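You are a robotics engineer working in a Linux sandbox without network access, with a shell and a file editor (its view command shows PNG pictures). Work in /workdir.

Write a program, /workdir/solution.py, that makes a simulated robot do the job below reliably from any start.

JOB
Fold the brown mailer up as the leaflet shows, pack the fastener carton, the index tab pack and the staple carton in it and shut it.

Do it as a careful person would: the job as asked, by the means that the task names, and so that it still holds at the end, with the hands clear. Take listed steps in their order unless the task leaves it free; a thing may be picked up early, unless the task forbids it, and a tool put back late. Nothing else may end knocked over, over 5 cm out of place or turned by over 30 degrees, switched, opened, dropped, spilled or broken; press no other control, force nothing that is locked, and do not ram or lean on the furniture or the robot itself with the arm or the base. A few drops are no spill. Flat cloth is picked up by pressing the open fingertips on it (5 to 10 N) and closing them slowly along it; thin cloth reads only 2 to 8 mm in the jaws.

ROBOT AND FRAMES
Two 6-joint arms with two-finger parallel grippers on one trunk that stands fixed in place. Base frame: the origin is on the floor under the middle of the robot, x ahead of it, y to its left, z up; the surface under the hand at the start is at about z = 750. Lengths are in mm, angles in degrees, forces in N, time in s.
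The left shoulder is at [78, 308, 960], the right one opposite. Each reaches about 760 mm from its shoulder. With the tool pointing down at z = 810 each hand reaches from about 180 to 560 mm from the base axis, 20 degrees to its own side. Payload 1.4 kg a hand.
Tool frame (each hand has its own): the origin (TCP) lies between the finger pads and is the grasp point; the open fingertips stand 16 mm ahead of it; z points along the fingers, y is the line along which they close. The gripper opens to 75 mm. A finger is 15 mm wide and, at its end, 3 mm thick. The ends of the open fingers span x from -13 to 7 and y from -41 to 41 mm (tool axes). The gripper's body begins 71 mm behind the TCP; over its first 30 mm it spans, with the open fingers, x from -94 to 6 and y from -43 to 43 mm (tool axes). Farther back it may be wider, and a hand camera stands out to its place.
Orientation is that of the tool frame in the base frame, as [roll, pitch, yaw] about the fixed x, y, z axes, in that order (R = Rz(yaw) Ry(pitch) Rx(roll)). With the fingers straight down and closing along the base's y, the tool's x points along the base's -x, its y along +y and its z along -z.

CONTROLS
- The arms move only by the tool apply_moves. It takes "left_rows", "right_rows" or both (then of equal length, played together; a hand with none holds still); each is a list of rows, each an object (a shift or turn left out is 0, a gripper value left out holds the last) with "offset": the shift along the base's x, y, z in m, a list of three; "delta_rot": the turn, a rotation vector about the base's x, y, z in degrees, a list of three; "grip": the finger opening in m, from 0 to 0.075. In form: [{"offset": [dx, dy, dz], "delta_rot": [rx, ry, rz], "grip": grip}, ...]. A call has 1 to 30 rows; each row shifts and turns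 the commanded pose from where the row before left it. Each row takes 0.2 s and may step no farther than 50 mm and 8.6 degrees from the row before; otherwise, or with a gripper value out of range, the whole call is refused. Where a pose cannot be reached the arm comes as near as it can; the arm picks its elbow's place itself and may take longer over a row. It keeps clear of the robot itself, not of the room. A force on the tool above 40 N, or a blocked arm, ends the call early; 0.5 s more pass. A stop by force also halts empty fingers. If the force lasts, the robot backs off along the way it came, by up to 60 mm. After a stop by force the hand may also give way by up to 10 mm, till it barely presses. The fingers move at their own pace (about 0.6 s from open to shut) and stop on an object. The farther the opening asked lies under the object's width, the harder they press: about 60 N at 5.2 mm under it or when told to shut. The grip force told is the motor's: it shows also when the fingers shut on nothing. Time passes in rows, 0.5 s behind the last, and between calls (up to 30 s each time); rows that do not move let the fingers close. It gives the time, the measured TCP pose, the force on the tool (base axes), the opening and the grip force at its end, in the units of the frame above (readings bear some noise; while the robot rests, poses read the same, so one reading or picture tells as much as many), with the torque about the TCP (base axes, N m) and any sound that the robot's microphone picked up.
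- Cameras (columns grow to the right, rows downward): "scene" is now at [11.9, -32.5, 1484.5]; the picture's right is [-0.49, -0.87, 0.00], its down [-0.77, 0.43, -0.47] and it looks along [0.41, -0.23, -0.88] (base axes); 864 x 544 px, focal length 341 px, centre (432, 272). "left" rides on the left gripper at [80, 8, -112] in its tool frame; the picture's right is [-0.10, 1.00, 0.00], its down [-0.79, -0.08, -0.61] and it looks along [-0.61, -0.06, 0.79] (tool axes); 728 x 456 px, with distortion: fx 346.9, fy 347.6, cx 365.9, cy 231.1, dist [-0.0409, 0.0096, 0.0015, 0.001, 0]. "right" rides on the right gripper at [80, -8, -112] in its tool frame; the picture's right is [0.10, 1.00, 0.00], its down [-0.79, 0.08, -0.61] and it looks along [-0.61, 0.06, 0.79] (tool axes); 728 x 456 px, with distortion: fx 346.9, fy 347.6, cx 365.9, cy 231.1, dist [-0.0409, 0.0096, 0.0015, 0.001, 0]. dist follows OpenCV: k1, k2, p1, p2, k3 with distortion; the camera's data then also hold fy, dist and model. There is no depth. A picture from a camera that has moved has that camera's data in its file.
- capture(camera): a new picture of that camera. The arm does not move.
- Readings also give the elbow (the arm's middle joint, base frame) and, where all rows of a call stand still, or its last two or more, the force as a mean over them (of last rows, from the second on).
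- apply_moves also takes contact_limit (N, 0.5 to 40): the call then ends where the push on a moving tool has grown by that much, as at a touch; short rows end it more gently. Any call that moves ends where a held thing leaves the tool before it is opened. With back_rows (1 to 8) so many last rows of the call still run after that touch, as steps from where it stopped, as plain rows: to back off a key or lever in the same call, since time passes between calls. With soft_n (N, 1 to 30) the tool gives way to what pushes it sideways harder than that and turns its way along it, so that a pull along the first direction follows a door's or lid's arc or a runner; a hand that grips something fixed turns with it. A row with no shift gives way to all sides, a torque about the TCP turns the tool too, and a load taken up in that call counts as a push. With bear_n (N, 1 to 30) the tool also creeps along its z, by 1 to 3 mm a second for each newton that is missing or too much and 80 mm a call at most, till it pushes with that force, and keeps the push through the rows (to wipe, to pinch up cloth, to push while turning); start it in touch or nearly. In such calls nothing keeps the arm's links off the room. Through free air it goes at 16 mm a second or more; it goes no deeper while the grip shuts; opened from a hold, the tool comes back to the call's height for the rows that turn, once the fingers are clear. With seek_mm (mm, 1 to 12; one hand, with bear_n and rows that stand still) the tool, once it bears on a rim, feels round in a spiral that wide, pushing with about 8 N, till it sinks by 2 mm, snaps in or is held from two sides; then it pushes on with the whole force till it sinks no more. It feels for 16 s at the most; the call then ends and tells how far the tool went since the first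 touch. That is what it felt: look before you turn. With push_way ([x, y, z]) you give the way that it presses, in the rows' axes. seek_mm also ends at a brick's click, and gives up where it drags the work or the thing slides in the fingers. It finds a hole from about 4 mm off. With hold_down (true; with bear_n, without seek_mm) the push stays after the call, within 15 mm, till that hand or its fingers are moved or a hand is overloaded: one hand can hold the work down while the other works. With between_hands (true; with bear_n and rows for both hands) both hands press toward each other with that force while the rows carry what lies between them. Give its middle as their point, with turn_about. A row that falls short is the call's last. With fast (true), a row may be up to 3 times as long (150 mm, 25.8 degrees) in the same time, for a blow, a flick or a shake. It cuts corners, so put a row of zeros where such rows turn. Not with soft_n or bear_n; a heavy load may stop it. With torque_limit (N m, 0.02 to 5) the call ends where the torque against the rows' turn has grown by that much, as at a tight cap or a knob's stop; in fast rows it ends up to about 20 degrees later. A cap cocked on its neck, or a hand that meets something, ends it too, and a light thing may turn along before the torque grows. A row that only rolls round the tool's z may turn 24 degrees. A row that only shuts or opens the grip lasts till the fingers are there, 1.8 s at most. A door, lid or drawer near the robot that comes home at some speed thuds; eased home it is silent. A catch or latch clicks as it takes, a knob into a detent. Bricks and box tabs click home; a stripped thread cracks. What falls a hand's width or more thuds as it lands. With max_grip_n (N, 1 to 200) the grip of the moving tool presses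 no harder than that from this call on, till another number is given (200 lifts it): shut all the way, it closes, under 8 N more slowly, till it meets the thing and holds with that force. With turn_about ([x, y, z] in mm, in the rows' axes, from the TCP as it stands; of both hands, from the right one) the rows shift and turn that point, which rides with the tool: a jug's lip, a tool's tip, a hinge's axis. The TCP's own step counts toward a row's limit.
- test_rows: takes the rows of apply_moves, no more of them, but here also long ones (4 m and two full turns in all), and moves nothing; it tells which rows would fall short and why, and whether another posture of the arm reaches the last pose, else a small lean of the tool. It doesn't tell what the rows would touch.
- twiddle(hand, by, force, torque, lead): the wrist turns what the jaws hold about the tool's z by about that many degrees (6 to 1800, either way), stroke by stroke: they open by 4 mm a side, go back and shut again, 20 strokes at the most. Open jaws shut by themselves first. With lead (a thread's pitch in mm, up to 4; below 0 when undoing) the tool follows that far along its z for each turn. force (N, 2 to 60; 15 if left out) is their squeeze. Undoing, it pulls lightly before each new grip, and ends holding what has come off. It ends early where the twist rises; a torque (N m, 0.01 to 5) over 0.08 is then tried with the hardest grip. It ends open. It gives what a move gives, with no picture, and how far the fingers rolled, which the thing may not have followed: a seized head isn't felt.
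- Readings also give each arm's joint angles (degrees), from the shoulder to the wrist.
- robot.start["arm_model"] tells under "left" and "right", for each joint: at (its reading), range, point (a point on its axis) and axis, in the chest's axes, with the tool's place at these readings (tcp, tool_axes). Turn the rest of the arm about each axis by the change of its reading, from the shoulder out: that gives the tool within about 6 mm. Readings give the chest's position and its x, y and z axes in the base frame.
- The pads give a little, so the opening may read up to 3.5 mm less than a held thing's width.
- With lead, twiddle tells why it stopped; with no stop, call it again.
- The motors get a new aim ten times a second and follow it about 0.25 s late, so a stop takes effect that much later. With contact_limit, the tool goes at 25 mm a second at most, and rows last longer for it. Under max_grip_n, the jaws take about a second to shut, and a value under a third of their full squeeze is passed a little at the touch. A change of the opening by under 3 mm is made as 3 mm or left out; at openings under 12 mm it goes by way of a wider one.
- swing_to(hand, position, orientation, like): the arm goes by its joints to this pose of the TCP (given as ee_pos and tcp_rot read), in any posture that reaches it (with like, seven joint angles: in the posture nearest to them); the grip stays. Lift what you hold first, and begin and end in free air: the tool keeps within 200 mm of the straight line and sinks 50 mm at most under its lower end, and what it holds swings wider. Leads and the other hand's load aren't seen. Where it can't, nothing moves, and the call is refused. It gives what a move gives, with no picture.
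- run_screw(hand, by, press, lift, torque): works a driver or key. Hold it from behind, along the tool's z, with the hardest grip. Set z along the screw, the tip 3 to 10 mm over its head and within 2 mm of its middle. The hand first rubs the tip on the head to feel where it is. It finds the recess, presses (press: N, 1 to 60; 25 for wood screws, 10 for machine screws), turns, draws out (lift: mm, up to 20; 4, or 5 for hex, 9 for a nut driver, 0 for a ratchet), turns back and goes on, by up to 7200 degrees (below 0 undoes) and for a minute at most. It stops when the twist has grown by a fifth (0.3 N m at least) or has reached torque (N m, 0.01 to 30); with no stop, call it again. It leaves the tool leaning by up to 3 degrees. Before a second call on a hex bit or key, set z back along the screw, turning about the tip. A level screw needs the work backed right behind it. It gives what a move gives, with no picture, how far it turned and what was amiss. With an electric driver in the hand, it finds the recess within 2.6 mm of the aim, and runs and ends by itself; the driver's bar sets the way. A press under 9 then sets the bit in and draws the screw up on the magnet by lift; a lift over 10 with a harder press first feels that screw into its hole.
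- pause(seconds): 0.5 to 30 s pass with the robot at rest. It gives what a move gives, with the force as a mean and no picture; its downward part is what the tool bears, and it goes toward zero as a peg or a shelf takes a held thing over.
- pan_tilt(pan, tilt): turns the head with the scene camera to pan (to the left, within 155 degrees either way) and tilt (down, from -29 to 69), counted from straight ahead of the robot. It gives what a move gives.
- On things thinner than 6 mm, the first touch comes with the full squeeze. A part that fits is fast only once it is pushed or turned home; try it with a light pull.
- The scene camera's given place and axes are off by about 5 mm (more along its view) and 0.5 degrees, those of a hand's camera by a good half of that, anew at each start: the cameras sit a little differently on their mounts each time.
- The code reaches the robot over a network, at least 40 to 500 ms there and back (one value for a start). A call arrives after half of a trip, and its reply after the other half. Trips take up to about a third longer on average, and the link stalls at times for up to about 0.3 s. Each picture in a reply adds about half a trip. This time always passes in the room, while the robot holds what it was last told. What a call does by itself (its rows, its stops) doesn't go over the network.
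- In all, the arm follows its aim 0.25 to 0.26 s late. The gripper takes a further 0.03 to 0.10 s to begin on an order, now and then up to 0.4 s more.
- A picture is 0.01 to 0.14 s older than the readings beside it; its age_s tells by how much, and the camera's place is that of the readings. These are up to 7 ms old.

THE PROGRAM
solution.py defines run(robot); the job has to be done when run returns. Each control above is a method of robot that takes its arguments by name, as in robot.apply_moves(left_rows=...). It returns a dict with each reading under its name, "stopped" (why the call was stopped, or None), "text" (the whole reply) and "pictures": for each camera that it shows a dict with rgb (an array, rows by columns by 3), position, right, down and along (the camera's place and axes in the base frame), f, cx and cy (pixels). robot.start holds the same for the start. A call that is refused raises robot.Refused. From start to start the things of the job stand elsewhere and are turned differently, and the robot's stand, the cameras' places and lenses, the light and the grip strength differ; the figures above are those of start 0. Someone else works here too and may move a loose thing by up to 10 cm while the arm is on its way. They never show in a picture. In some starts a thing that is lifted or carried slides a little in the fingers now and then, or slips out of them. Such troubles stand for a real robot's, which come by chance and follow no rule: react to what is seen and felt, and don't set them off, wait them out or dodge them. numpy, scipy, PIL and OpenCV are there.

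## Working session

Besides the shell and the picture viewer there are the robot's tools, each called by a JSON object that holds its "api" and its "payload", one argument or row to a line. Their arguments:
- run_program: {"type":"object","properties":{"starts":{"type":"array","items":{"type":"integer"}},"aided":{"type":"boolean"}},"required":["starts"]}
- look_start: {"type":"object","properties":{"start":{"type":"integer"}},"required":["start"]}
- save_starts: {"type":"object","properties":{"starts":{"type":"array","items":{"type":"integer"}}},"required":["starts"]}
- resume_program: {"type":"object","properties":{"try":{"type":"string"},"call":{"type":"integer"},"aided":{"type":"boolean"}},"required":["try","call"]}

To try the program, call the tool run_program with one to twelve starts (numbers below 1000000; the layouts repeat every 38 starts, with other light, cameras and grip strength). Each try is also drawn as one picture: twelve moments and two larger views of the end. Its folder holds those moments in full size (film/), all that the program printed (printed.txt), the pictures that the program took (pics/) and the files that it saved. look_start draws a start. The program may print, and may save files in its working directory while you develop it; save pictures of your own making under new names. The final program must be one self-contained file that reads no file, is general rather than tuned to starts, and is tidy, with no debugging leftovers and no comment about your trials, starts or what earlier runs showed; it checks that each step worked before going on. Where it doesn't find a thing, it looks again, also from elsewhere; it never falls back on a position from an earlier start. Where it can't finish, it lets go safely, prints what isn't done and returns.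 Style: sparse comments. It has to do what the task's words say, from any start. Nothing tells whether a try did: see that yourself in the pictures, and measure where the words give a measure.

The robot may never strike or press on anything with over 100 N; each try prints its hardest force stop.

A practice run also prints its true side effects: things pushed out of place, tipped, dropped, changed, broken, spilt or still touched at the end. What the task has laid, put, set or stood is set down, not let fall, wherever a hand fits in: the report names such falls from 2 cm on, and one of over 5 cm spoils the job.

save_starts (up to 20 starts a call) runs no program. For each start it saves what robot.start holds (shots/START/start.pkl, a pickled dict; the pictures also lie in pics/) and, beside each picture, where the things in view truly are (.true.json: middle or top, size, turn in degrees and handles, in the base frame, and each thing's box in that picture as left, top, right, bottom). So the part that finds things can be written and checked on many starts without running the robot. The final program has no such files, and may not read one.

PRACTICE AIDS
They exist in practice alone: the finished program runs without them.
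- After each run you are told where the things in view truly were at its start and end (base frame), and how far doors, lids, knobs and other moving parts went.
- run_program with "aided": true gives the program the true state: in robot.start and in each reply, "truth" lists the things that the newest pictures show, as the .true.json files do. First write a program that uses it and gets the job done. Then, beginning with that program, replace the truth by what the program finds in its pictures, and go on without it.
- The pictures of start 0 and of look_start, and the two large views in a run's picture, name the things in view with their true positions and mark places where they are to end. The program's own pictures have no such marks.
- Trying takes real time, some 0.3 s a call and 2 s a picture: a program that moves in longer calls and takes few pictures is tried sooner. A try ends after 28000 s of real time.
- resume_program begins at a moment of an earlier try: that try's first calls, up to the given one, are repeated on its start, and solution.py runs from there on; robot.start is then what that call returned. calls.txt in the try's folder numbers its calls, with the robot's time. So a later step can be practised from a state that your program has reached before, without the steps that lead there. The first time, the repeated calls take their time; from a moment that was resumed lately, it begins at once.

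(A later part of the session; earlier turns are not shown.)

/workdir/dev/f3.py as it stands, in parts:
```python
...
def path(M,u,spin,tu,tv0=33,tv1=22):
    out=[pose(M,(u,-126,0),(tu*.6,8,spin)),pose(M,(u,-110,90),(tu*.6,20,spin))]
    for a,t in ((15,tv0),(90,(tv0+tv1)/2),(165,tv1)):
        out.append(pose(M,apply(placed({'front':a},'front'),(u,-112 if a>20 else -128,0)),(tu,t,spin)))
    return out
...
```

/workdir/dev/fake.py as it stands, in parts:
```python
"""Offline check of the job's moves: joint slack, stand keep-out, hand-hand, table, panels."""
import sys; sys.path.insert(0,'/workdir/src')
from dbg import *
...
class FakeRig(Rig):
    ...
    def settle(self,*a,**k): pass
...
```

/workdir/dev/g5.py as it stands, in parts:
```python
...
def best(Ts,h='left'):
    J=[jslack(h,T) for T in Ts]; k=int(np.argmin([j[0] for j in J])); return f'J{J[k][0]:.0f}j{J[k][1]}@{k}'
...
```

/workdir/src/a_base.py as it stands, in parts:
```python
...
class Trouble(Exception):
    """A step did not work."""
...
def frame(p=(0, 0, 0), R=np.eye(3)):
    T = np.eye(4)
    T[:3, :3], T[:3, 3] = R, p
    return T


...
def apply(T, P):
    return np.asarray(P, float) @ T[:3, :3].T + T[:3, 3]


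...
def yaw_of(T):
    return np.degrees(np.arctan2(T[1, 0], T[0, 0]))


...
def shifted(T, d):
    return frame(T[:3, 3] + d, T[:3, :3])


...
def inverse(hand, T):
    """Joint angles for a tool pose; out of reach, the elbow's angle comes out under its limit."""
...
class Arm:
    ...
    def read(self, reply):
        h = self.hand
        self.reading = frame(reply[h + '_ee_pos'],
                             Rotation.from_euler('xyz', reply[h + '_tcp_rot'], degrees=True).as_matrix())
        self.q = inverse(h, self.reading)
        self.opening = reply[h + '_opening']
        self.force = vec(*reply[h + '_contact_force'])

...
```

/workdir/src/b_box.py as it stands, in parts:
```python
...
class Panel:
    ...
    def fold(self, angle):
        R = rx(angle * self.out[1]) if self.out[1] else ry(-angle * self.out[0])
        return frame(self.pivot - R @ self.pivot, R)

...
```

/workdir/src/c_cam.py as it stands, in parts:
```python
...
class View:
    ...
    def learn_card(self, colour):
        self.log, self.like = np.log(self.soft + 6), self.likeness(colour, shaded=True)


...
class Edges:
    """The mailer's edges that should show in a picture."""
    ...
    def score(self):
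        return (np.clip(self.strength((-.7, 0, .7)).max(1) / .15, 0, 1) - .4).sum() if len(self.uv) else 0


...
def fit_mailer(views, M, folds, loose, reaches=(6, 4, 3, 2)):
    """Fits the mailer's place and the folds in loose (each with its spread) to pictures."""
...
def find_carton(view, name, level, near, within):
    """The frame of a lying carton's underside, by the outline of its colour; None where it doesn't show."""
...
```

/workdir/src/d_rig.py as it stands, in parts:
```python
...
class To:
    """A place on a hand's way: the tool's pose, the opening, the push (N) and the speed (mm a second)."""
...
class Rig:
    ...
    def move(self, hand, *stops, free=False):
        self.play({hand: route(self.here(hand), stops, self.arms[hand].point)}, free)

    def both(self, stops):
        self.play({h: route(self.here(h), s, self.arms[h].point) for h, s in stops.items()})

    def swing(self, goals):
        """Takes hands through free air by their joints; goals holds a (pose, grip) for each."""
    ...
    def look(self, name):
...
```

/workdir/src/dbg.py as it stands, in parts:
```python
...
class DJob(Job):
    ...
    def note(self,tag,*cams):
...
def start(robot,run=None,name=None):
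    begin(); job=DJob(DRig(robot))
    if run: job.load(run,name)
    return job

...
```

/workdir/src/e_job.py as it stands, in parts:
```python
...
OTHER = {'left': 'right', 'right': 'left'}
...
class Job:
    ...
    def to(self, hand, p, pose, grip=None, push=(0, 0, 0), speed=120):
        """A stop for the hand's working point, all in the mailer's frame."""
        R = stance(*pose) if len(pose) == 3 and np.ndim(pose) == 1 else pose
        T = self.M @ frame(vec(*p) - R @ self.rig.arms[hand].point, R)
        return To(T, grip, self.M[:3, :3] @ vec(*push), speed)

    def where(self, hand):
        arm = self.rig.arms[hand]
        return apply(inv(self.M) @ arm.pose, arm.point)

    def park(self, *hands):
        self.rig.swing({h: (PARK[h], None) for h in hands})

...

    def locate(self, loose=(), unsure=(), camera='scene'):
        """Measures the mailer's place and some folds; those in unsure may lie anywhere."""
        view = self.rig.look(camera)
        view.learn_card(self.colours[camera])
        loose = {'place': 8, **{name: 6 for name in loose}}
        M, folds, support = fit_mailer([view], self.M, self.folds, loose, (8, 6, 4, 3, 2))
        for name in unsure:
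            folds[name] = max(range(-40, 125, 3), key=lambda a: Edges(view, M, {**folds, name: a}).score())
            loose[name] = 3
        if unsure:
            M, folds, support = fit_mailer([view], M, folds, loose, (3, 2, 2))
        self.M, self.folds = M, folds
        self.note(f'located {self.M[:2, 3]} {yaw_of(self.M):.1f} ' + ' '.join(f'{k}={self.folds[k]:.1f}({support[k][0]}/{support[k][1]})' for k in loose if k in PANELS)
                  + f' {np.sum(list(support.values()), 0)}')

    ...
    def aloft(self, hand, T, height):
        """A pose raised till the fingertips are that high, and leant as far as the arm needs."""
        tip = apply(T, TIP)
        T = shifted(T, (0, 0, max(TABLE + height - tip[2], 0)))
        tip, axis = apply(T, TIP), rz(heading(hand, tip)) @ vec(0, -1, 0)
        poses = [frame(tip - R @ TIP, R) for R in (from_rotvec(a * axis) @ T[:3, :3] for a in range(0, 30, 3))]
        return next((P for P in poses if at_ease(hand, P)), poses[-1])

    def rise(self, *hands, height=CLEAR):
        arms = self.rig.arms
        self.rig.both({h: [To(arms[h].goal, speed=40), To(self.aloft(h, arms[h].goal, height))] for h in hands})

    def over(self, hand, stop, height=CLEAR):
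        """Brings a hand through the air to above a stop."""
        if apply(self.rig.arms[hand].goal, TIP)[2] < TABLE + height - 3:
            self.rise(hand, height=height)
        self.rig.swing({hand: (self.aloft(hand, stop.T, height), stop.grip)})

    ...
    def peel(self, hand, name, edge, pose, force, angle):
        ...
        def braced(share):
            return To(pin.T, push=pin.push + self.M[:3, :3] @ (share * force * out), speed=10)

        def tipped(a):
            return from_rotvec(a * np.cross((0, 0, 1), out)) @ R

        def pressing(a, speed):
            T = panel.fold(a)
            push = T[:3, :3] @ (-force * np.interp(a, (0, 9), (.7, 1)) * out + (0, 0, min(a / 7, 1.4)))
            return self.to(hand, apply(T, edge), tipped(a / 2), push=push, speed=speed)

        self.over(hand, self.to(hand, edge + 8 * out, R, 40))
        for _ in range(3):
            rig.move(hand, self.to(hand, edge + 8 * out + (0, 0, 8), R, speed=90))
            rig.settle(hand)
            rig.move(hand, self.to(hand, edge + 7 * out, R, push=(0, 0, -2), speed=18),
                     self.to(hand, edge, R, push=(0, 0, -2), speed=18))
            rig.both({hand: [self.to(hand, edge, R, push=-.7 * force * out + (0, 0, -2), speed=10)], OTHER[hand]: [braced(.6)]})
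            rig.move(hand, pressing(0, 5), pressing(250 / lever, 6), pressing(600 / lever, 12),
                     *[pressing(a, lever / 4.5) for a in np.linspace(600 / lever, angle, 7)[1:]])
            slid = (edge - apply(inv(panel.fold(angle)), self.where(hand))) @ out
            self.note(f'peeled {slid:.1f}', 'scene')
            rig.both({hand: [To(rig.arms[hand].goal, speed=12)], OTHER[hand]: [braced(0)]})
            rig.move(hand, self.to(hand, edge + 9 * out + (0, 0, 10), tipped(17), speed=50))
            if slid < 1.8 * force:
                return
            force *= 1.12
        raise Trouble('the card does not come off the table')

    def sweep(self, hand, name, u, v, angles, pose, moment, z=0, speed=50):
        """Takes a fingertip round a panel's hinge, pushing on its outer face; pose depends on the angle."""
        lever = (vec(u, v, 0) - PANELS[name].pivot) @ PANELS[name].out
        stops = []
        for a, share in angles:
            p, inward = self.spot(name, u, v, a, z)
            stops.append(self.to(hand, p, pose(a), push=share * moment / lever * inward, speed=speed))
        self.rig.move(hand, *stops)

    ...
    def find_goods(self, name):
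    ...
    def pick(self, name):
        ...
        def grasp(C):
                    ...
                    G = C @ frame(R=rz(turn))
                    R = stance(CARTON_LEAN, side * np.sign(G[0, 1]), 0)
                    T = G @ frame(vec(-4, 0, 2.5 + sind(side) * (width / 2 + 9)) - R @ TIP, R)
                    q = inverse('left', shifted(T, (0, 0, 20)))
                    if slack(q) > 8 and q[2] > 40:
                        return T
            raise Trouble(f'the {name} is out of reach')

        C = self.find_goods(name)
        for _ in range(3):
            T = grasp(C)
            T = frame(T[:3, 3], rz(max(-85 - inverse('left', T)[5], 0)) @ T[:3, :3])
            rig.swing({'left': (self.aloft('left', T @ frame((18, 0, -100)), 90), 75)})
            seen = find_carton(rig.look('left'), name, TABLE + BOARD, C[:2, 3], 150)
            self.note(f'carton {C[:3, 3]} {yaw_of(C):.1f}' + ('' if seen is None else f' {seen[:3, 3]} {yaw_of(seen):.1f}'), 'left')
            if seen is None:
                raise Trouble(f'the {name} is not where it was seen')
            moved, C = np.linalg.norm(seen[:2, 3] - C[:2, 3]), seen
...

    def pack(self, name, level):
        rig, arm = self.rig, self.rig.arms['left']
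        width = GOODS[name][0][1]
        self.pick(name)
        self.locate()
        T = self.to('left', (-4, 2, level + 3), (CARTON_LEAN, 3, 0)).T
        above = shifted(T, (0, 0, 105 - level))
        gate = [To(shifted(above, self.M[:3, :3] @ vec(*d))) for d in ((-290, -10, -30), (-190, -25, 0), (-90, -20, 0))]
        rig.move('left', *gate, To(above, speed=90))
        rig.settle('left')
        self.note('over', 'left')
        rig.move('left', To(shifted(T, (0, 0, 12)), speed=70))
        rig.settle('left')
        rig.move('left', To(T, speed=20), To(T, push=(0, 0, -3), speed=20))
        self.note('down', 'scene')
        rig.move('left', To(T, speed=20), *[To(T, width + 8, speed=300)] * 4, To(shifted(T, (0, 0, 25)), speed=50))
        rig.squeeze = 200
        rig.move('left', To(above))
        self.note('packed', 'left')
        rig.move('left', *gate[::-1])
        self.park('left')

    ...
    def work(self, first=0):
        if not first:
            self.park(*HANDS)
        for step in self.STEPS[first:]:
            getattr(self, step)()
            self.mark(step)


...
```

```bash
cd /workdir; python - <<'E'
s=open('src/e_job.py').read()
a=s.index("        self.over(hand, self.to(hand, edge + 8 * out, R, 40))")
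b=s.index("    def sweep(self")
s=s[:a]+'''        self.over(hand, self.to(hand, edge + 8 * out, R, 40))
        for _ in range(4):
            rig.move(hand, self.to(hand, edge + 7 * out + (0, 0, 8), R, speed=90))
            rig.settle(hand)
            rig.move(hand, self.to(hand, edge + 5 * out, R, push=(0, 0, -5), speed=18))
            rig.both({hand: [self.to(hand, edge, R, push=-.7 * force * out + (0, 0, -5), speed=5)], OTHER[hand]: [braced(.6)]})
            slid = (edge - self.where(hand)) @ out
            self.note(f'loaded {slid:.1f}')
            if slid < 9:
                rig.move(hand, pressing(0, 5), pressing(250 / lever, 6), pressing(600 / lever, 12),
                         *[pressing(a, lever / 4.5) for a in np.linspace(600 / lever, angle, 7)[1:]])
                view = self.picture()
                lifted = (Edges(view, self.M, {'base': angle - 3, 'back': angle - 3, 'front': 9}).score(), Edges(view, self.M, {}).score())
                self.note(f'peeled {(edge - apply(inv(panel.fold(angle)), self.where(hand))) @ out:.1f} {np.round(lifted)}', 'scene')
            rig.both({hand: [To(rig.arms[hand].goal, speed=12)], OTHER[hand]: [braced(0)]})
            rig.move(hand, self.to(hand, edge + 9 * out + (0, 0, 10), tipped(17), speed=50))
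            if slid < 9 and self.likeliest({'base': angle - 3, 'back': angle - 3, 'front': 9}, {}, view=view) == 0:
                return
            force *= 1.06
        raise Trouble('the card does not come off the table')

'''+s[b:]
s=s.replace('''    def locate(self, loose=(), unsure=(), camera='scene'):
        """Measures the mailer's place and some folds; those in unsure may lie anywhere."""
        view = self.rig.look(camera)
        view.learn_card(self.colours[camera])
''','''    def picture(self, camera='scene'):
        view = self.rig.look(camera)
        view.learn_card(self.colours[camera])
        return view

    def likeliest(self, *states, view=None):
        """Which of some guesses at the folds fits a picture best."""
        view, support = view or self.picture(), []
        for folds in states:
            fit = fit_mailer([view], self.M, {**self.folds, **folds}, {'place': 3, **{name: 6 for name in folds}})
            support.append(Edges(view, *fit[:2]).score())
        self.note(f'likeliest {np.round(support)}')
        return int(np.argmax(support))

    def locate(self, loose=(), unsure=(), camera='scene'):
        """Measures the mailer's place and some folds; those in unsure may lie anywhere."""
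        view = self.picture(camera)
''')
a=s.index("        C = self.find_goods(name)\n")
b=s.index("    def pack(self")
s=s[:a]+'''        C = None
        for _ in range(6):
            if C is None:
                self.park('left')
                C = self.find_goods(name)
            T = grasp(C)
            T = frame(T[:3, 3], rz(max(-85 - inverse('left', T)[5], 0)) @ T[:3, :3])
            rig.swing({'left': (self.aloft('left', T @ frame((18, 0, -100)), 90), 75)})
            before, C = C, find_carton(rig.look('left'), name, TABLE + BOARD, C[:2, 3], 150)
            self.note(f'carton {before[:3, 3]} {yaw_of(before):.1f}' + ('' if C is None else f' {C[:3, 3]} {yaw_of(C):.1f}'), 'left')
            if C is None or gap(before, C)[0] > 25:
                continue
            T = grasp(C)
            above = To(shifted(T, (0, 0, 26)), width + 18)
            rig.move('left', above)
            rig.settle('left')
            seen = find_carton(rig.look('left'), name, TABLE + BOARD, C[:2, 3], 150)
            self.note('hover ' + ('' if seen is None else f' {seen[:3, 3]} {yaw_of(seen):.1f}'), 'left')
            if seen is None or abs(apply(inv(C), seen[:3, 3])[1]) < 7:
                rig.move('left', To(T, speed=40), To(shifted(T, (0, 0, -BOARD - 2)), speed=18))
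                sunk = apply(T, TIP)[2] - apply(arm.pose, TIP)[2]
                self.note(f'sunk {sunk:.1f}')
                if sunk > -5:
                    T = shifted(T, (0, 0, 2.5 - sunk))
                    rig.move('left', To(T, speed=20))
                    rig.squeeze = 12
                    rig.move('left', *[To(T, 0, speed=300)] * 7)
                    self.note(f'gripped {arm.opening:.1f}', 'left')
                    if abs(arm.opening - width) < 5:
                        rig.move('left', To(shifted(T, (0, 0, 15)), speed=40),
                                 To(self.aloft('left', shifted(T, (-15, max(150 - T[1, 3], 0), 0)), 45)))
                        return
                    rig.move('left', *[To(T, width + 18, speed=300)] * 4)
            rig.move('left', above)
            self.rise('left')
        raise Trouble(f'the {name} does not get into the hand')

'''+s[b:]
s=s.replace("self.note('over', 'left')","self.note(f'over {arm.opening:.1f}', 'left')")
open('src/e_job.py','w').write(s)
E
cat > solution.py <<'E'
import sys; sys.path.insert(0,'/workdir/src')
from dbg import *
import traceback
def run(robot):
    job=start(robot); rig=job.rig
    try: job.work()
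    except Exception as e:
        print('TB',' < '.join(f'{f.name}:{f.lineno}' for f in traceback.extract_tb(e.__traceback__)[::-1]),repr(e)); job.note('FAILED','scene')
E
python -c "
import sys; sys.path.insert(0,'src'); import dbg"; cat dev/fake.py | head -60
```

```text
"""Offline check of the job's moves: joint slack, stand keep-out, hand-hand, table, panels."""
import sys; sys.path.insert(0,'/workdir/src')
from dbg import *
from dbg import _sph,_link
def hand_cloud(hand,opening,step=4.):
    P=[]
    for s in (1,-1):
        for (z0,b0,t0),(z1,b1,t1) in zip(FIN,FIN[1:]):
            for t in np.arange(0,1,step/max(abs(z1-z0),abs(b1-b0))):
                z,b,th=z0+(z1-z0)*t,b0+(b1-b0)*t,t0+(t1-t0)*t
                for x in np.linspace(b,6.5,int((6.5-b)/step)+2):
                    P+=[(x,s*opening/2,z),(x,s*(opening/2+th),z)]
    nf=len(P); g=lambda a,b: np.linspace(a,b,int(abs(b-a)/7)+2)
    def box(x0,x1,y0,y1,z0,z1):
        return [(x,y,z) for x in g(x0,x1) for y in g(y0,y1) for z in g(z0,z1) if x in (x0,x1) or y in (y0,y1) or z in (z0,z1)]
    m=1 if hand=='left' else -1
    P+=box(-94,6,-43,43,-101,-71)+box(-75,-13,-31,31,-190,-101)+box(6,75,-8,8,-130,-114)+box(68,106,8*m-21,8*m+21,-142,-104)
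    return np.array(P,float),nf
_clouds={}
def cloud(hand,opening):
    k=(hand,round(opening))
    if k not in _clouds: _clouds[k]=hand_cloud(*k)
    return _clouds[k]
def panel_gap(P,folds,name):
    Q=apply(inv(placed(folds,name)),P); O=PANELS[name].outline; A,B=O,np.roll(O,-1,0); D=B-A
    w=Q[:,None,:2]-A; t=np.clip((w*D).sum(-1)/(D*D).sum(-1),0,1); d=np.linalg.norm(w-t[...,None]*D,axis=-1).min(1)
    cr=((A[:,1]>Q[:,None,1])!=(B[:,1]>Q[:,None,1]))&(Q[:,None,0]<A[:,0]+(Q[:,None,1]-A[:,1])*D[:,0]/(D[:,1]+1e-12))
    d=np.where(cr.sum(1)%2,-d,d); h=np.abs(Q[:,2]-CARD/2)-CARD/2
    return np.where((d>0)|(h>0),np.hypot(np.maximum(d,0),np.maximum(h,0)),np.maximum(d,h))
def stretch(q):
    return .5*(516.2-np.sqrt(264**2+252.2**2+2*264*252.2*cosd(max(q[2]-13.76,0))))-2 if q[2]>13.76 else q[2]-16
class FakeRobot:
    start={'left_ee_pos':[281.4,425.5,959.9],'left_tcp_rot':[-180,-2,-179.4],'left_opening':75,'left_contact_force':[0,0,0],
           'right_ee_pos':[351.7,-178.8,962.4],'right_tcp_rot':[178.9,.3,-179.3],'right_opening':75,'right_contact_force':[0,0,0]}
class FakeRig(Rig):
    def __init__(self):
        super().__init__(FakeRobot); self.rows=[]; self.history=[]
        for h,a in self.arms.items(): a.aim=a.q=inverse(h,PARK[h])
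    def play(self,paths,free=False):
        n=max(map(len,paths.values()))
        for i in range(n):
            cmd={}
            for h,a in self.arms.items():
                if h in paths:
                    r=paths[h][min(i,len(paths[h])-1)]; a.aim=a.q=inverse(h,r.T); a.grip=r.grip; a.opening=max(r.grip,2); a.push=r.push; a.true=r.T
                cmd[h]=a.aim+give(h,a.aim,a.push,a.point)
            self.rows.append({h:(a.goal,a.grip,cmd[h],h in paths) for h,a in self.arms.items()})
    def settle(self,*a,**k): pass
    def wait(self,s): pass
    def call(self,*a,**k): return None
    def take(self,r): pass
class FakeJob(Job):
    verbose=True; tips=False; panels=True
    def __init__(self,X=400,yaw=None,Y=-232):
        super().__init__(FakeRig()); self.M=flat(X,Y,WORK_YAW if yaw is None else yaw); self.home=(X,Y); self.worst={}; self.before={}; self.shots=[]
    def locate(self,*a,**k): pass
    def note(self,tag,*cams):
        rows,self.rig.rows=self.rig.rows,[]
        if not rows: return
        out={}
```

{"api": "run_program", "payload": {
  "starts": [41,43,44,45,46,47,48,49,50,51],
  "aided": true
}}

```text
start 41: the program ran to its end; ended at 1120 s after 524 calls; force stops 0; side effects: mailer flap is still touched; mailer right dust is still touched; mailer left dust is still touched; picture: runs/060_start41/film.png
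truly, at the start (base frame, mm): brown mailer middle [498.0, -301.0, 751.0], turned -58.0 degrees; fastener carton middle [390.0, 90.0, 766.0], turned -93.0 degrees; brown mailer inside top [502.0, -298.0, 753.0], turned -58.0 degrees; index tab pack middle [475.0, 90.0, 766.0], turned -90.0 degrees; staple carton middle [560.0, 90.0, 766.0], turned -87.0 degrees; brown mailer left front ear middle [360.0, -252.0, 751.0], turned to -0.0 degrees (shut 90.0, open 0.0); brown mailer left wall top middle [409.0, -161.0, 751.0], turned to 0.0 degrees (shut 90.0, open 0.0); brown mailer left outer wall middle [430.0, -193.0, 751.0], turned to -0.0 degrees (shut 90.0, open 0.0); brown mailer left inner wall middle [389.0, -129.0, 751.0], turned to 0.0 degrees (shut 90.0, open 0.0); brown mailer front wall middle [421.0, -350.0, 751.0], turned to 0.0 degrees (shut 90.0, open 0.0); brown mailer left back ear middle [513.0, -154.0, 751.0], turned to 0.0 degrees (shut 90.0, open 0.0); brown mailer right front ear middle [484.0, -447.0, 751.0], turned to -0.0 degrees (shut 90.0, open 0.0); brown mailer back wall middle [576.0, -251.0, 751.0], turned to -0.0 degrees (shut 90.0, open 0.0); brown mailer right outer wall middle [567.0, -409.0, 751.0], turned to -0.0 degrees (shut 90.0, open 0.0); brown mailer left lid wing middle [594.0, -112.0, 751.0], turned to 0.0 degrees (shut 90.0, open 0.0); brown mailer right back ear middle [637.0, -349.0, 751.0], turned to 0.0 degrees (shut 90.0, open 0.0)
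truly, at the end (base frame, mm): brown mailer middle [382.0, -106.0, 752.0], turned -72.0 degrees; fastener carton middle [384.0, -102.0, 762.0], turned -69.0 degrees; index tab pack middle [385.0, -99.0, 778.0], turned -69.0 degrees; staple carton middle [384.0, -102.0, 794.0], turned -69.0 degrees; brown mailer tuck flap middle [355.0, -115.0, 870.0], turned to 118.3 degrees (shut 90.0, open 0.0); brown mailer lid middle [400.0, -101.0, 860.0], turned to 45.5 degrees (shut 90.0, open 0.0); brown mailer right back ear middle [440.0, -183.0, 785.0], turned to 89.1 degrees (shut 90.0, open 0.0); brown mailer back wall middle [437.0, -89.0, 786.0], turned to 89.1 degrees (shut 90.0, open 0.0); brown mailer right inner wall middle [402.0, -169.0, 803.0], turned to 60.9 degrees (shut 90.0, open 0.0); brown mailer right outer wall middle [411.0, -198.0, 786.0], turned to 85.3 degrees (shut 90.0, open 0.0); brown mailer right wall top middle [411.0, -198.0, 822.0], turned to 69.5 degrees (shut 90.0, open 0.0); brown mailer front wall middle [327.0, -124.0, 786.0], turned to 90.1 degrees (shut 90.0, open 0.0); brown mailer right lid wing middle [435.0, -202.0, 863.0], turned to -7.0 degrees (shut 90.0, open 0.0); brown mailer left wall top middle [355.0, -20.0, 820.0], turned to 95.1 degrees (shut 90.0, open 0.0); brown mailer right front ear middle [379.0, -202.0, 785.0], turned to 89.2 degrees (shut 90.0, open 0.0); brown mailer left lid wing middle [366.0, 1.0, 858.0], turned to 8.0 degrees (shut 90.0, open 0.0)
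truly, parts that move: brown mailer left front ear turns from 90 (shut) to 0 (open) degrees: -0 at the start, -55.4 to 161.1 on the way, 89.9 at the end; brown mailer left wall top turns from 90 (shut) to 0 (open) degrees: 0 at the start, -0.2 to 98.1 on the way, 95.1 at the end; brown mailer left outer wall turns from 90 (shut) to 0 (open) degrees: -0 at the start, -1.5 to 90.5 on the way, 89.5 at the end; brown mailer left inner wall turns from 90 (shut) to 0 (open) degrees: 0 at the start, -0.1 to 106.7 on the way, 91.4 at the end; brown mailer front wall turns from 90 (shut) to 0 (open) degrees: 0 at the start, 0 to 154.2 on the way, 90.1 at the end; brown mailer left back ear turns from 90 (shut) to 0 (open) degrees: 0 at the start, -0.4 to 159.7 on the way, 89.5 at the end; brown mailer right front ear turns from 90 (shut) to 0 (open) degrees: -0 at the start, -49.7 to 165.4 on the way, 89.2 at the end; brown mailer back wall turns from 90 (shut) to 0 (open) degrees: -0 at the start, -0 to 92.3 on the way, 89.1 at the end

start 43: the program ran to its end; ended at 660 s after 305 calls; force stops 0; side effects: none; picture: runs/060_start43/film.png
truly, at the start (base frame, mm): brown mailer middle [432.0, -125.0, 751.0], turned -87.0 degrees; fastener carton middle [340.0, 290.0, 766.0], turned -93.0 degrees; brown mailer inside top [436.0, -124.0, 753.0], turned -87.0 degrees; index tab pack middle [425.0, 290.0, 766.0], turned -90.0 degrees; staple carton middle [510.0, 290.0, 766.0], turned -87.0 degrees; brown mailer front wall middle [341.0, -130.0, 751.0], turned to 0.0 degrees (shut 90.0, open 0.0); brown mailer left front ear middle [335.0, -14.0, 751.0], turned to -0.0 degrees (shut 90.0, open 0.0); brown mailer left outer wall middle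 [425.0, 3.0, 751.0], turned to -0.0 degrees (shut 90.0, open 0.0); brown mailer left wall top middle [423.0, 41.0, 751.0], turned to 0.0 degrees (shut 90.0, open 0.0); brown mailer right front ear middle [348.0, -245.0, 751.0], turned to -0.0 degrees (shut 90.0, open 0.0); brown mailer left inner wall middle [421.0, 78.0, 751.0], turned to 0.0 degrees (shut 90.0, open 0.0); brown mailer back wall middle [524.0, -119.0, 751.0], turned to -0.0 degrees (shut 90.0, open 0.0); brown mailer right outer wall middle [440.0, -252.0, 751.0], turned to -0.0 degrees (shut 90.0, open 0.0); brown mailer left back ear middle [516.0, -4.0, 751.0], turned to 0.0 degrees (shut 90.0, open 0.0); brown mailer right wall top middle [442.0, -290.0, 751.0], turned to 0.0 degrees (shut 90.0, open 0.0); brown mailer right back ear middle [529.0, -235.0, 751.0], turned to 0.0 degrees (shut 90.0, open 0.0)
truly, at the end (base frame, mm): brown mailer middle [244.0, -91.0, 751.0], turned -108.0 degrees; fastener carton middle [340.0, 290.0, 766.0], turned -93.0 degrees; brown mailer inside top [248.0, -92.0, 753.0], turned -108.0 degrees; index tab pack middle [425.0, 290.0, 766.0], turned -90.0 degrees; staple carton middle [510.0, 290.0, 766.0], turned -87.0 degrees; brown mailer right lid wing middle [317.0, -228.0, 850.0], turned to -1.9 degrees (shut 90.0, open 0.0); brown mailer right inner wall middle [181.0, -284.0, 753.0], turned to 0.1 degrees (shut 90.0, open 0.0); brown mailer right wall top middle [193.0, -249.0, 752.0], turned to -0.1 degrees (shut 90.0, open 0.0); brown mailer right back ear middle [282.0, -194.0, 792.0], turned to 97.4 degrees (shut 90.0, open 0.0); goods board middle [425.0, 290.0, 754.0], turned -90.0 degrees; brown mailer right outer wall middle [204.0, -213.0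, 752.0], turned to 0.6 degrees (shut 90.0, open 0.0); brown mailer tuck flap middle [349.0, -125.0, 937.0], turned to -0.6 degrees (shut 90.0, open 0.0); cleaning drawer middle [364.0, -500.0, 637.0], slid to 0.0 (shut 0.0, open 270.0); brown mailer right front ear middle [187.0, -163.0, 784.0], turned to 97.9 degrees (shut 90.0, open 0.0); brown mailer lid middle [350.0, -126.0, 850.0], turned to 52.8 degrees (shut 90.0, open 0.0); stationery drawer middle [364.0, 300.0, 637.0], slid to 0.0 (shut 0.0, open 270.0)
truly, parts that move: brown mailer front wall turns from 90 (shut) to 0 (open) degrees: 0 at the start, 0 to 153.6 on the way, 90.9 at the end; brown mailer left front ear turns from 90 (shut) to 0 (open) degrees: -0 at the start, -53.5 to 163.3 on the way, 71 at the end; brown mailer left outer wall turns from 90 (shut) to 0 (open) degrees: -0 at the start, -1 to 4.8 on the way, -0.9 at the end; brown mailer left wall top turns from 90 (shut) to 0 (open) degrees: 0 at the start, 0 to 18.1 on the way, 18.1 at the end; brown mailer right front ear turns from 90 (shut) to 0 (open) degrees: -0 at the start, -48.6 to 165.1 on the way, 97.9 at the end; brown mailer left inner wall turns from 90 (shut) to 0 (open) degrees: 0 at the start, -0.9 to 4 on the way, -0.9 at the end; brown mailer back wall turns from 90 (shut) to 0 (open) degrees: -0 at the start, -0 to 92.5 on the way, 38.2 at the end; brown mailer right outer wall turns from 90 (shut) to 0 (open) degrees: -0 at the start, -0 to 4.3 on the way, 0.6 at the end

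start 44: the program ran to its end; ended at 1000 s after 525 calls; force stops 0; side effects: none; picture: runs/060_start44/film.png
truly, at the start (base frame, mm): brown mailer middle [433.0, -245.0, 751.0], turned -97.0 degrees; fastener carton middle [390.0, 190.0, 766.0], turned -93.0 degrees; brown mailer inside top [436.0, -246.0, 753.0], turned -97.0 degrees; index tab pack middle [475.0, 190.0, 766.0], turned -90.0 degrees; staple carton middle [560.0, 190.0, 766.0], turned -87.0 degrees; brown mailer front wall middle [341.0, -234.0, 751.0], turned to 0.0 degrees (shut 90.0, open 0.0); brown mailer left front ear middle [356.0, -120.0, 751.0], turned to -0.0 degrees (shut 90.0, open 0.0); brown mailer left outer wall middle [448.0, -118.0, 751.0], turned to -0.0 degrees (shut 90.0, open 0.0); brown mailer right front ear middle [329.0, -349.0, 751.0], turned to -0.0 degrees (shut 90.0, open 0.0); brown mailer left wall top middle [452.0, -80.0, 751.0], turned to 0.0 degrees (shut 90.0, open 0.0); brown mailer right outer wall middle [417.0, -372.0, 751.0], turned to -0.0 degrees (shut 90.0, open 0.0); brown mailer back wall middle [524.0, -256.0, 751.0], turned to -0.0 degrees (shut 90.0, open 0.0); brown mailer left inner wall middle [456.0, -43.0, 751.0], turned to 0.0 degrees (shut 90.0, open 0.0); brown mailer left back ear middle [536.0, -141.0, 751.0], turned to 0.0 degrees (shut 90.0, open 0.0); brown mailer right wall top middle [413.0, -410.0, 751.0], turned to 0.0 degrees (shut 90.0, open 0.0); brown mailer right back ear middle [509.0, -370.0, 751.0], turned to 0.0 degrees (shut 90.0, open 0.0)
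truly, at the end (base frame, mm): brown mailer middle [423.0, -101.0, 752.0], turned -107.0 degrees; fastener carton middle [423.0, -110.0, 761.0], turned -106.0 degrees; index tab pack middle [423.0, -109.0, 778.0], turned -105.0 degrees; staple carton middle [422.0, -111.0, 794.0], turned -104.0 degrees; brown mailer right lid wing middle [412.0, -210.0, 863.0], turned to -4.8 degrees (shut 90.0, open 0.0); brown mailer right wall top middle [398.0, -188.0, 820.0], turned to 91.3 degrees (shut 90.0, open 0.0); brown mailer right front ear middle [367.0, -179.0, 785.0], turned to 89.5 degrees (shut 90.0, open 0.0); brown mailer right outer wall middle [397.0, -191.0, 786.0], turned to 89.6 degrees (shut 90.0, open 0.0); brown mailer right inner wall middle [399.0, -184.0, 786.0], turned to 88.1 degrees (shut 90.0, open 0.0); brown mailer right back ear middle [428.0, -196.0, 784.0], turned to 89.5 degrees (shut 90.0, open 0.0); brown mailer tuck flap middle [379.0, -88.0, 885.0], turned to 80.6 degrees (shut 90.0, open 0.0); cleaning drawer middle [413.0, -600.0, 637.0], slid to 0.0 (shut 0.0, open 270.0); brown mailer lid middle [441.0, -106.0, 861.0], turned to 42.4 degrees (shut 90.0, open 0.0); brown mailer front wall middle [368.0, -85.0, 786.0], turned to 90.1 degrees (shut 90.0, open 0.0); goods board middle [475.0, 190.0, 754.0], turned -90.0 degrees; brown mailer back wall middle [478.0, -117.0, 786.0], turned to 90.8 degrees (shut 90.0, open 0.0)
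truly, parts that move: brown mailer front wall turns from 90 (shut) to 0 (open) degrees: 0 at the start, 0 to 154 on the way, 90.1 at the end; brown mailer left front ear turns from 90 (shut) to 0 (open) degrees: -0 at the start, -54.9 to 161.7 on the way, 89.8 at the end; brown mailer left outer wall turns from 90 (shut) to 0 (open) degrees: -0 at the start, -1.6 to 90.5 on the way, 89.7 at the end; brown mailer right front ear turns from 90 (shut) to 0 (open) degrees: -0 at the start, -49.5 to 163.9 on the way, 89.5 at the end; brown mailer left wall top turns from 90 (shut) to 0 (open) degrees: 0 at the start, -0.5 to 98 on the way, 95.5 at the end; brown mailer right outer wall turns from 90 (shut) to 0 (open) degrees: -0 at the start, -0 to 90.5 on the way, 89.6 at the end; brown mailer back wall turns from 90 (shut) to 0 (open) degrees: -0 at the start, -0 to 91.1 on the way, 90.8 at the end; brown mailer left inner wall turns from 90 (shut) to 0 (open) degrees: 0 at the start, -0.3 to 108 on the way, 90.9 at the end

start 45: the program ran to its end; ended at 261 s after 116 calls; force stops 0; side effects: mailer front is still touched; mailer back is still touched; picture: runs/060_start45/film.png
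truly, at the start (base frame, mm): brown mailer middle [325.0, -214.0, 751.0], turned -99.0 degrees; fastener carton middle [340.0, 140.0, 766.0], turned -93.0 degrees; brown mailer inside top [329.0, -215.0, 753.0], turned -99.0 degrees; index tab pack middle [425.0, 140.0, 766.0], turned -90.0 degrees; staple carton middle [510.0, 140.0, 766.0], turned -87.0 degrees; brown mailer front wall middle [235.0, -200.0, 751.0], turned to 0.0 degrees (shut 90.0, open 0.0); brown mailer left front ear middle [254.0, -86.0, 751.0], turned to -0.0 degrees (shut 90.0, open 0.0); brown mailer left outer wall middle [346.0, -88.0, 751.0], turned to -0.0 degrees (shut 90.0, open 0.0); brown mailer left wall top middle [352.0, -51.0, 751.0], turned to 0.0 degrees (shut 90.0, open 0.0); brown mailer back wall middle [416.0, -229.0, 751.0], turned to -0.0 degrees (shut 90.0, open 0.0); brown mailer left back ear middle [433.0, -115.0, 751.0], turned to 0.0 degrees (shut 90.0, open 0.0); brown mailer left inner wall middle [358.0, -14.0, 751.0], turned to 0.0 degrees (shut 90.0, open 0.0); brown mailer right front ear middle [217.0, -314.0, 751.0], turned to -0.0 degrees (shut 90.0, open 0.0); brown mailer right outer wall middle [305.0, -341.0, 751.0], turned to -0.0 degrees (shut 90.0, open 0.0); brown mailer right back ear middle [396.0, -343.0, 751.0], turned to 0.0 degrees (shut 90.0, open 0.0); brown mailer right wall top middle [299.0, -378.0, 751.0], turned to 0.0 degrees (shut 90.0, open 0.0)
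truly, at the end (base frame, mm): brown mailer middle [384.0, -223.0, 752.0], turned -52.0 degrees; fastener carton middle [340.0, 140.0, 766.0], turned -93.0 degrees; brown mailer inside top [387.0, -220.0, 753.0], turned -52.0 degrees; index tab pack middle [425.0, 140.0, 766.0], turned -90.0 degrees; brown mailer back wall middle [457.0, -166.0, 751.0], turned to 0.0 degrees (shut 90.0, open 0.0); brown mailer right front ear middle [383.0, -369.0, 752.0], turned to 0.0 degrees (shut 90.0, open 0.0); brown mailer front wall middle [312.0, -279.0, 752.0], turned to -0.0 degrees (shut 90.0, open 0.0); brown mailer left back ear middle [386.0, -76.0, 752.0], turned to 0.0 degrees (shut 90.0, open 0.0); brown mailer lid middle [529.0, -111.0, 752.0], turned to 0.0 degrees (shut 90.0, open 0.0); brown mailer left lid wing middle [463.0, -26.0, 752.0], turned to 0.0 degrees (shut 90.0, open 0.0); brown mailer right outer wall middle [462.0, -324.0, 752.0], turned to 0.0 degrees (shut 90.0, open 0.0); brown mailer left outer wall middle [306.0, -121.0, 752.0], turned to 0.0 degrees (shut 90.0, open 0.0); brown mailer right back ear middle [527.0, -259.0, 752.0], turned to 0.0 degrees (shut 90.0, open 0.0); brown mailer right wall top middle [485.0, -354.0, 752.0], turned to -0.1 degrees (shut 90.0, open 0.0); brown mailer left wall top middle [283.0, -91.0, 752.0], turned to -0.0 degrees (shut 90.0, open 0.0); brown mailer right lid wing middle [595.0, -197.0, 752.0], turned to 0.0 degrees (shut 90.0, open 0.0)
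truly, parts that move: brown mailer front wall turns from 90 (shut) to 0 (open) degrees: 0 at the start, 0 to 0 on the way, -0 at the end; brown mailer left front ear turns from 90 (shut) to 0 (open) degrees: -0 at the start, -0 to -0 on the way, 0 at the end; brown mailer left outer wall turns from 90 (shut) to 0 (open) degrees: -0 at the start, -0 to -0 on the way, 0 at the end; brown mailer left wall top turns from 90 (shut) to 0 (open) degrees: 0 at the start, 0 to 0 on the way, -0 at the end; brown mailer back wall turns from 90 (shut) to 0 (open) degrees: -0 at the start, -0 to -0 on the way, 0 at the end; brown mailer left back ear turns from 90 (shut) to 0 (open) degrees: 0 at the start, 0 to 0 on the way, 0 at the end; brown mailer left inner wall turns from 90 (shut) to 0 (open) degrees: 0 at the start, 0 to 0 on the way, -0 at the end; brown mailer right front ear turns from 90 (shut) to 0 (open) degrees: -0 at the start, -0 to -0 on the way, 0 at the end

start 46: the program ran to its end; ended at 1178 s after 532 calls; force stops 0; side effects: none; picture: runs/060_start46/film.png
truly, at the start (base frame, mm): brown mailer middle [457.0, -180.0, 751.0], turned -45.0 degrees; fastener carton middle [440.0, 190.0, 766.0], turned -93.0 degrees; brown mailer inside top [460.0, -177.0, 753.0], turned -45.0 degrees; index tab pack middle [525.0, 190.0, 766.0], turned -90.0 degrees; staple carton middle [610.0, 190.0, 766.0], turned -87.0 degrees; brown mailer left front ear middle [311.0, -163.0, 751.0], turned to -0.0 degrees (shut 90.0, open 0.0); brown mailer left outer wall middle [366.0, -90.0, 751.0], turned to -0.0 degrees (shut 90.0, open 0.0); brown mailer left wall top middle [339.0, -64.0, 751.0], turned to 0.0 degrees (shut 90.0, open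 0.0); brown mailer left inner wall middle [313.0, -37.0, 751.0], turned to 0.0 degrees (shut 90.0, open 0.0); brown mailer front wall middle [393.0, -245.0, 751.0], turned to 0.0 degrees (shut 90.0, open 0.0); brown mailer left back ear middle [438.0, -34.0, 751.0], turned to 0.0 degrees (shut 90.0, open 0.0); brown mailer back wall middle [522.0, -115.0, 751.0], turned to -0.0 degrees (shut 90.0, open 0.0); brown mailer right front ear middle [476.0, -326.0, 751.0], turned to -0.0 degrees (shut 90.0, open 0.0); brown mailer left lid wing middle [509.0, 25.0, 751.0], turned to 0.0 degrees (shut 90.0, open 0.0); brown mailer right outer wall middle [548.0, -270.0, 751.0], turned to -0.0 degrees (shut 90.0, open 0.0); brown mailer lid middle [585.0, -50.0, 751.0], turned to 0.0 degrees (shut 90.0, open 0.0)
truly, at the end (base frame, mm): brown mailer middle [452.0, -71.0, 752.0], turned -106.0 degrees; fastener carton middle [453.0, -77.0, 761.0], turned -105.0 degrees; index tab pack middle [441.0, -79.0, 778.0], turned -107.0 degrees; staple carton middle [512.0, 183.0, 766.0], turned -79.0 degrees; brown mailer right lid wing middle [443.0, -180.0, 863.0], turned to -2.6 degrees (shut 90.0, open 0.0); brown mailer right wall top middle [428.0, -158.0, 820.0], turned to 92.5 degrees (shut 90.0, open 0.0); brown mailer right front ear middle [397.0, -149.0, 785.0], turned to 89.5 degrees (shut 90.0, open 0.0); brown mailer right outer wall middle [427.0, -161.0, 786.0], turned to 89.6 degrees (shut 90.0, open 0.0); brown mailer right inner wall middle [429.0, -154.0, 786.0], turned to 86.9 degrees (shut 90.0, open 0.0); brown mailer right back ear middle [459.0, -166.0, 784.0], turned to 89.5 degrees (shut 90.0, open 0.0); goods board middle [525.0, 190.0, 754.0], turned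 -90.0 degrees; cleaning drawer middle [463.0, -600.0, 637.0], slid to 0.0 (shut 0.0, open 270.0); brown mailer tuck flap middle [410.0, -59.0, 886.0], turned to 81.4 degrees (shut 90.0, open 0.0); stationery drawer middle [464.0, 200.0, 637.0], slid to 0.0 (shut 0.0, open 270.0)
truly, parts that move: brown mailer left front ear turns from 90 (shut) to 0 (open) degrees: -0 at the start, -55 to 163.9 on the way, 89.7 at the end; brown mailer left outer wall turns from 90 (shut) to 0 (open) degrees: -0 at the start, -1 to 90.5 on the way, 89.6 at the end; brown mailer left wall top turns from 90 (shut) to 0 (open) degrees: 0 at the start, 0 to 97.9 on the way, 95.5 at the end; brown mailer left inner wall turns from 90 (shut) to 0 (open) degrees: 0 at the start, 0 to 109.6 on the way, 85.3 at the end; brown mailer front wall turns from 90 (shut) to 0 (open) degrees: 0 at the start, 0 to 154.1 on the way, 89.5 at the end; brown mailer left back ear turns from 90 (shut) to 0 (open) degrees: 0 at the start, -0.2 to 161.7 on the way, 89.5 at the end; brown mailer back wall turns from 90 (shut) to 0 (open) degrees: -0 at the start, -0 to 92.4 on the way, 91.1 at the end; brown mailer right front ear turns from 90 (shut) to 0 (open) degrees: -0 at the start, -49.4 to 164.3 on the way, 89.5 at the end

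start 47: the program ran to its end; ended at 601 s after 310 calls; force stops 0; side effects: none; picture: runs/060_start47/film.png
truly, at the start (base frame, mm): brown mailer middle [469.0, -154.0, 751.0], turned -89.0 degrees; fastener carton middle [446.0, 197.0, 766.0], turned -95.0 degrees; brown mailer inside top [473.0, -154.0, 753.0], turned -89.0 degrees; index tab pack middle [531.0, 195.0, 766.0], turned -91.0 degrees; staple carton middle [615.0, 193.0, 766.0], turned -88.0 degrees; brown mailer left front ear middle [377.0, -40.0, 751.0], turned to -0.0 degrees (shut 90.0, open 0.0); brown mailer front wall middle [378.0, -155.0, 751.0], turned to 0.0 degrees (shut 90.0, open 0.0); brown mailer left inner wall middle [467.0, 49.0, 751.0], turned to 0.0 degrees (shut 90.0, open 0.0); brown mailer left outer wall middle [468.0, -26.0, 751.0], turned to -0.0 degrees (shut 90.0, open 0.0); brown mailer left wall top middle [467.0, 12.0, 751.0], turned to 0.0 degrees (shut 90.0, open 0.0); goods board middle [531.0, 195.0, 754.0], turned -91.0 degrees; brown mailer right front ear middle [380.0, -271.0, 751.0], turned to -0.0 degrees (shut 90.0, open 0.0); stationery drawer middle [464.0, 200.0, 637.0], slid to 0.0 (shut 0.0, open 270.0); brown mailer left back ear middle [559.0, -37.0, 751.0], turned to 0.0 degrees (shut 90.0, open 0.0); brown mailer right outer wall middle [471.0, -282.0, 751.0], turned to -0.0 degrees (shut 90.0, open 0.0); brown mailer back wall middle [562.0, -153.0, 751.0], turned to -0.0 degrees (shut 90.0, open 0.0)
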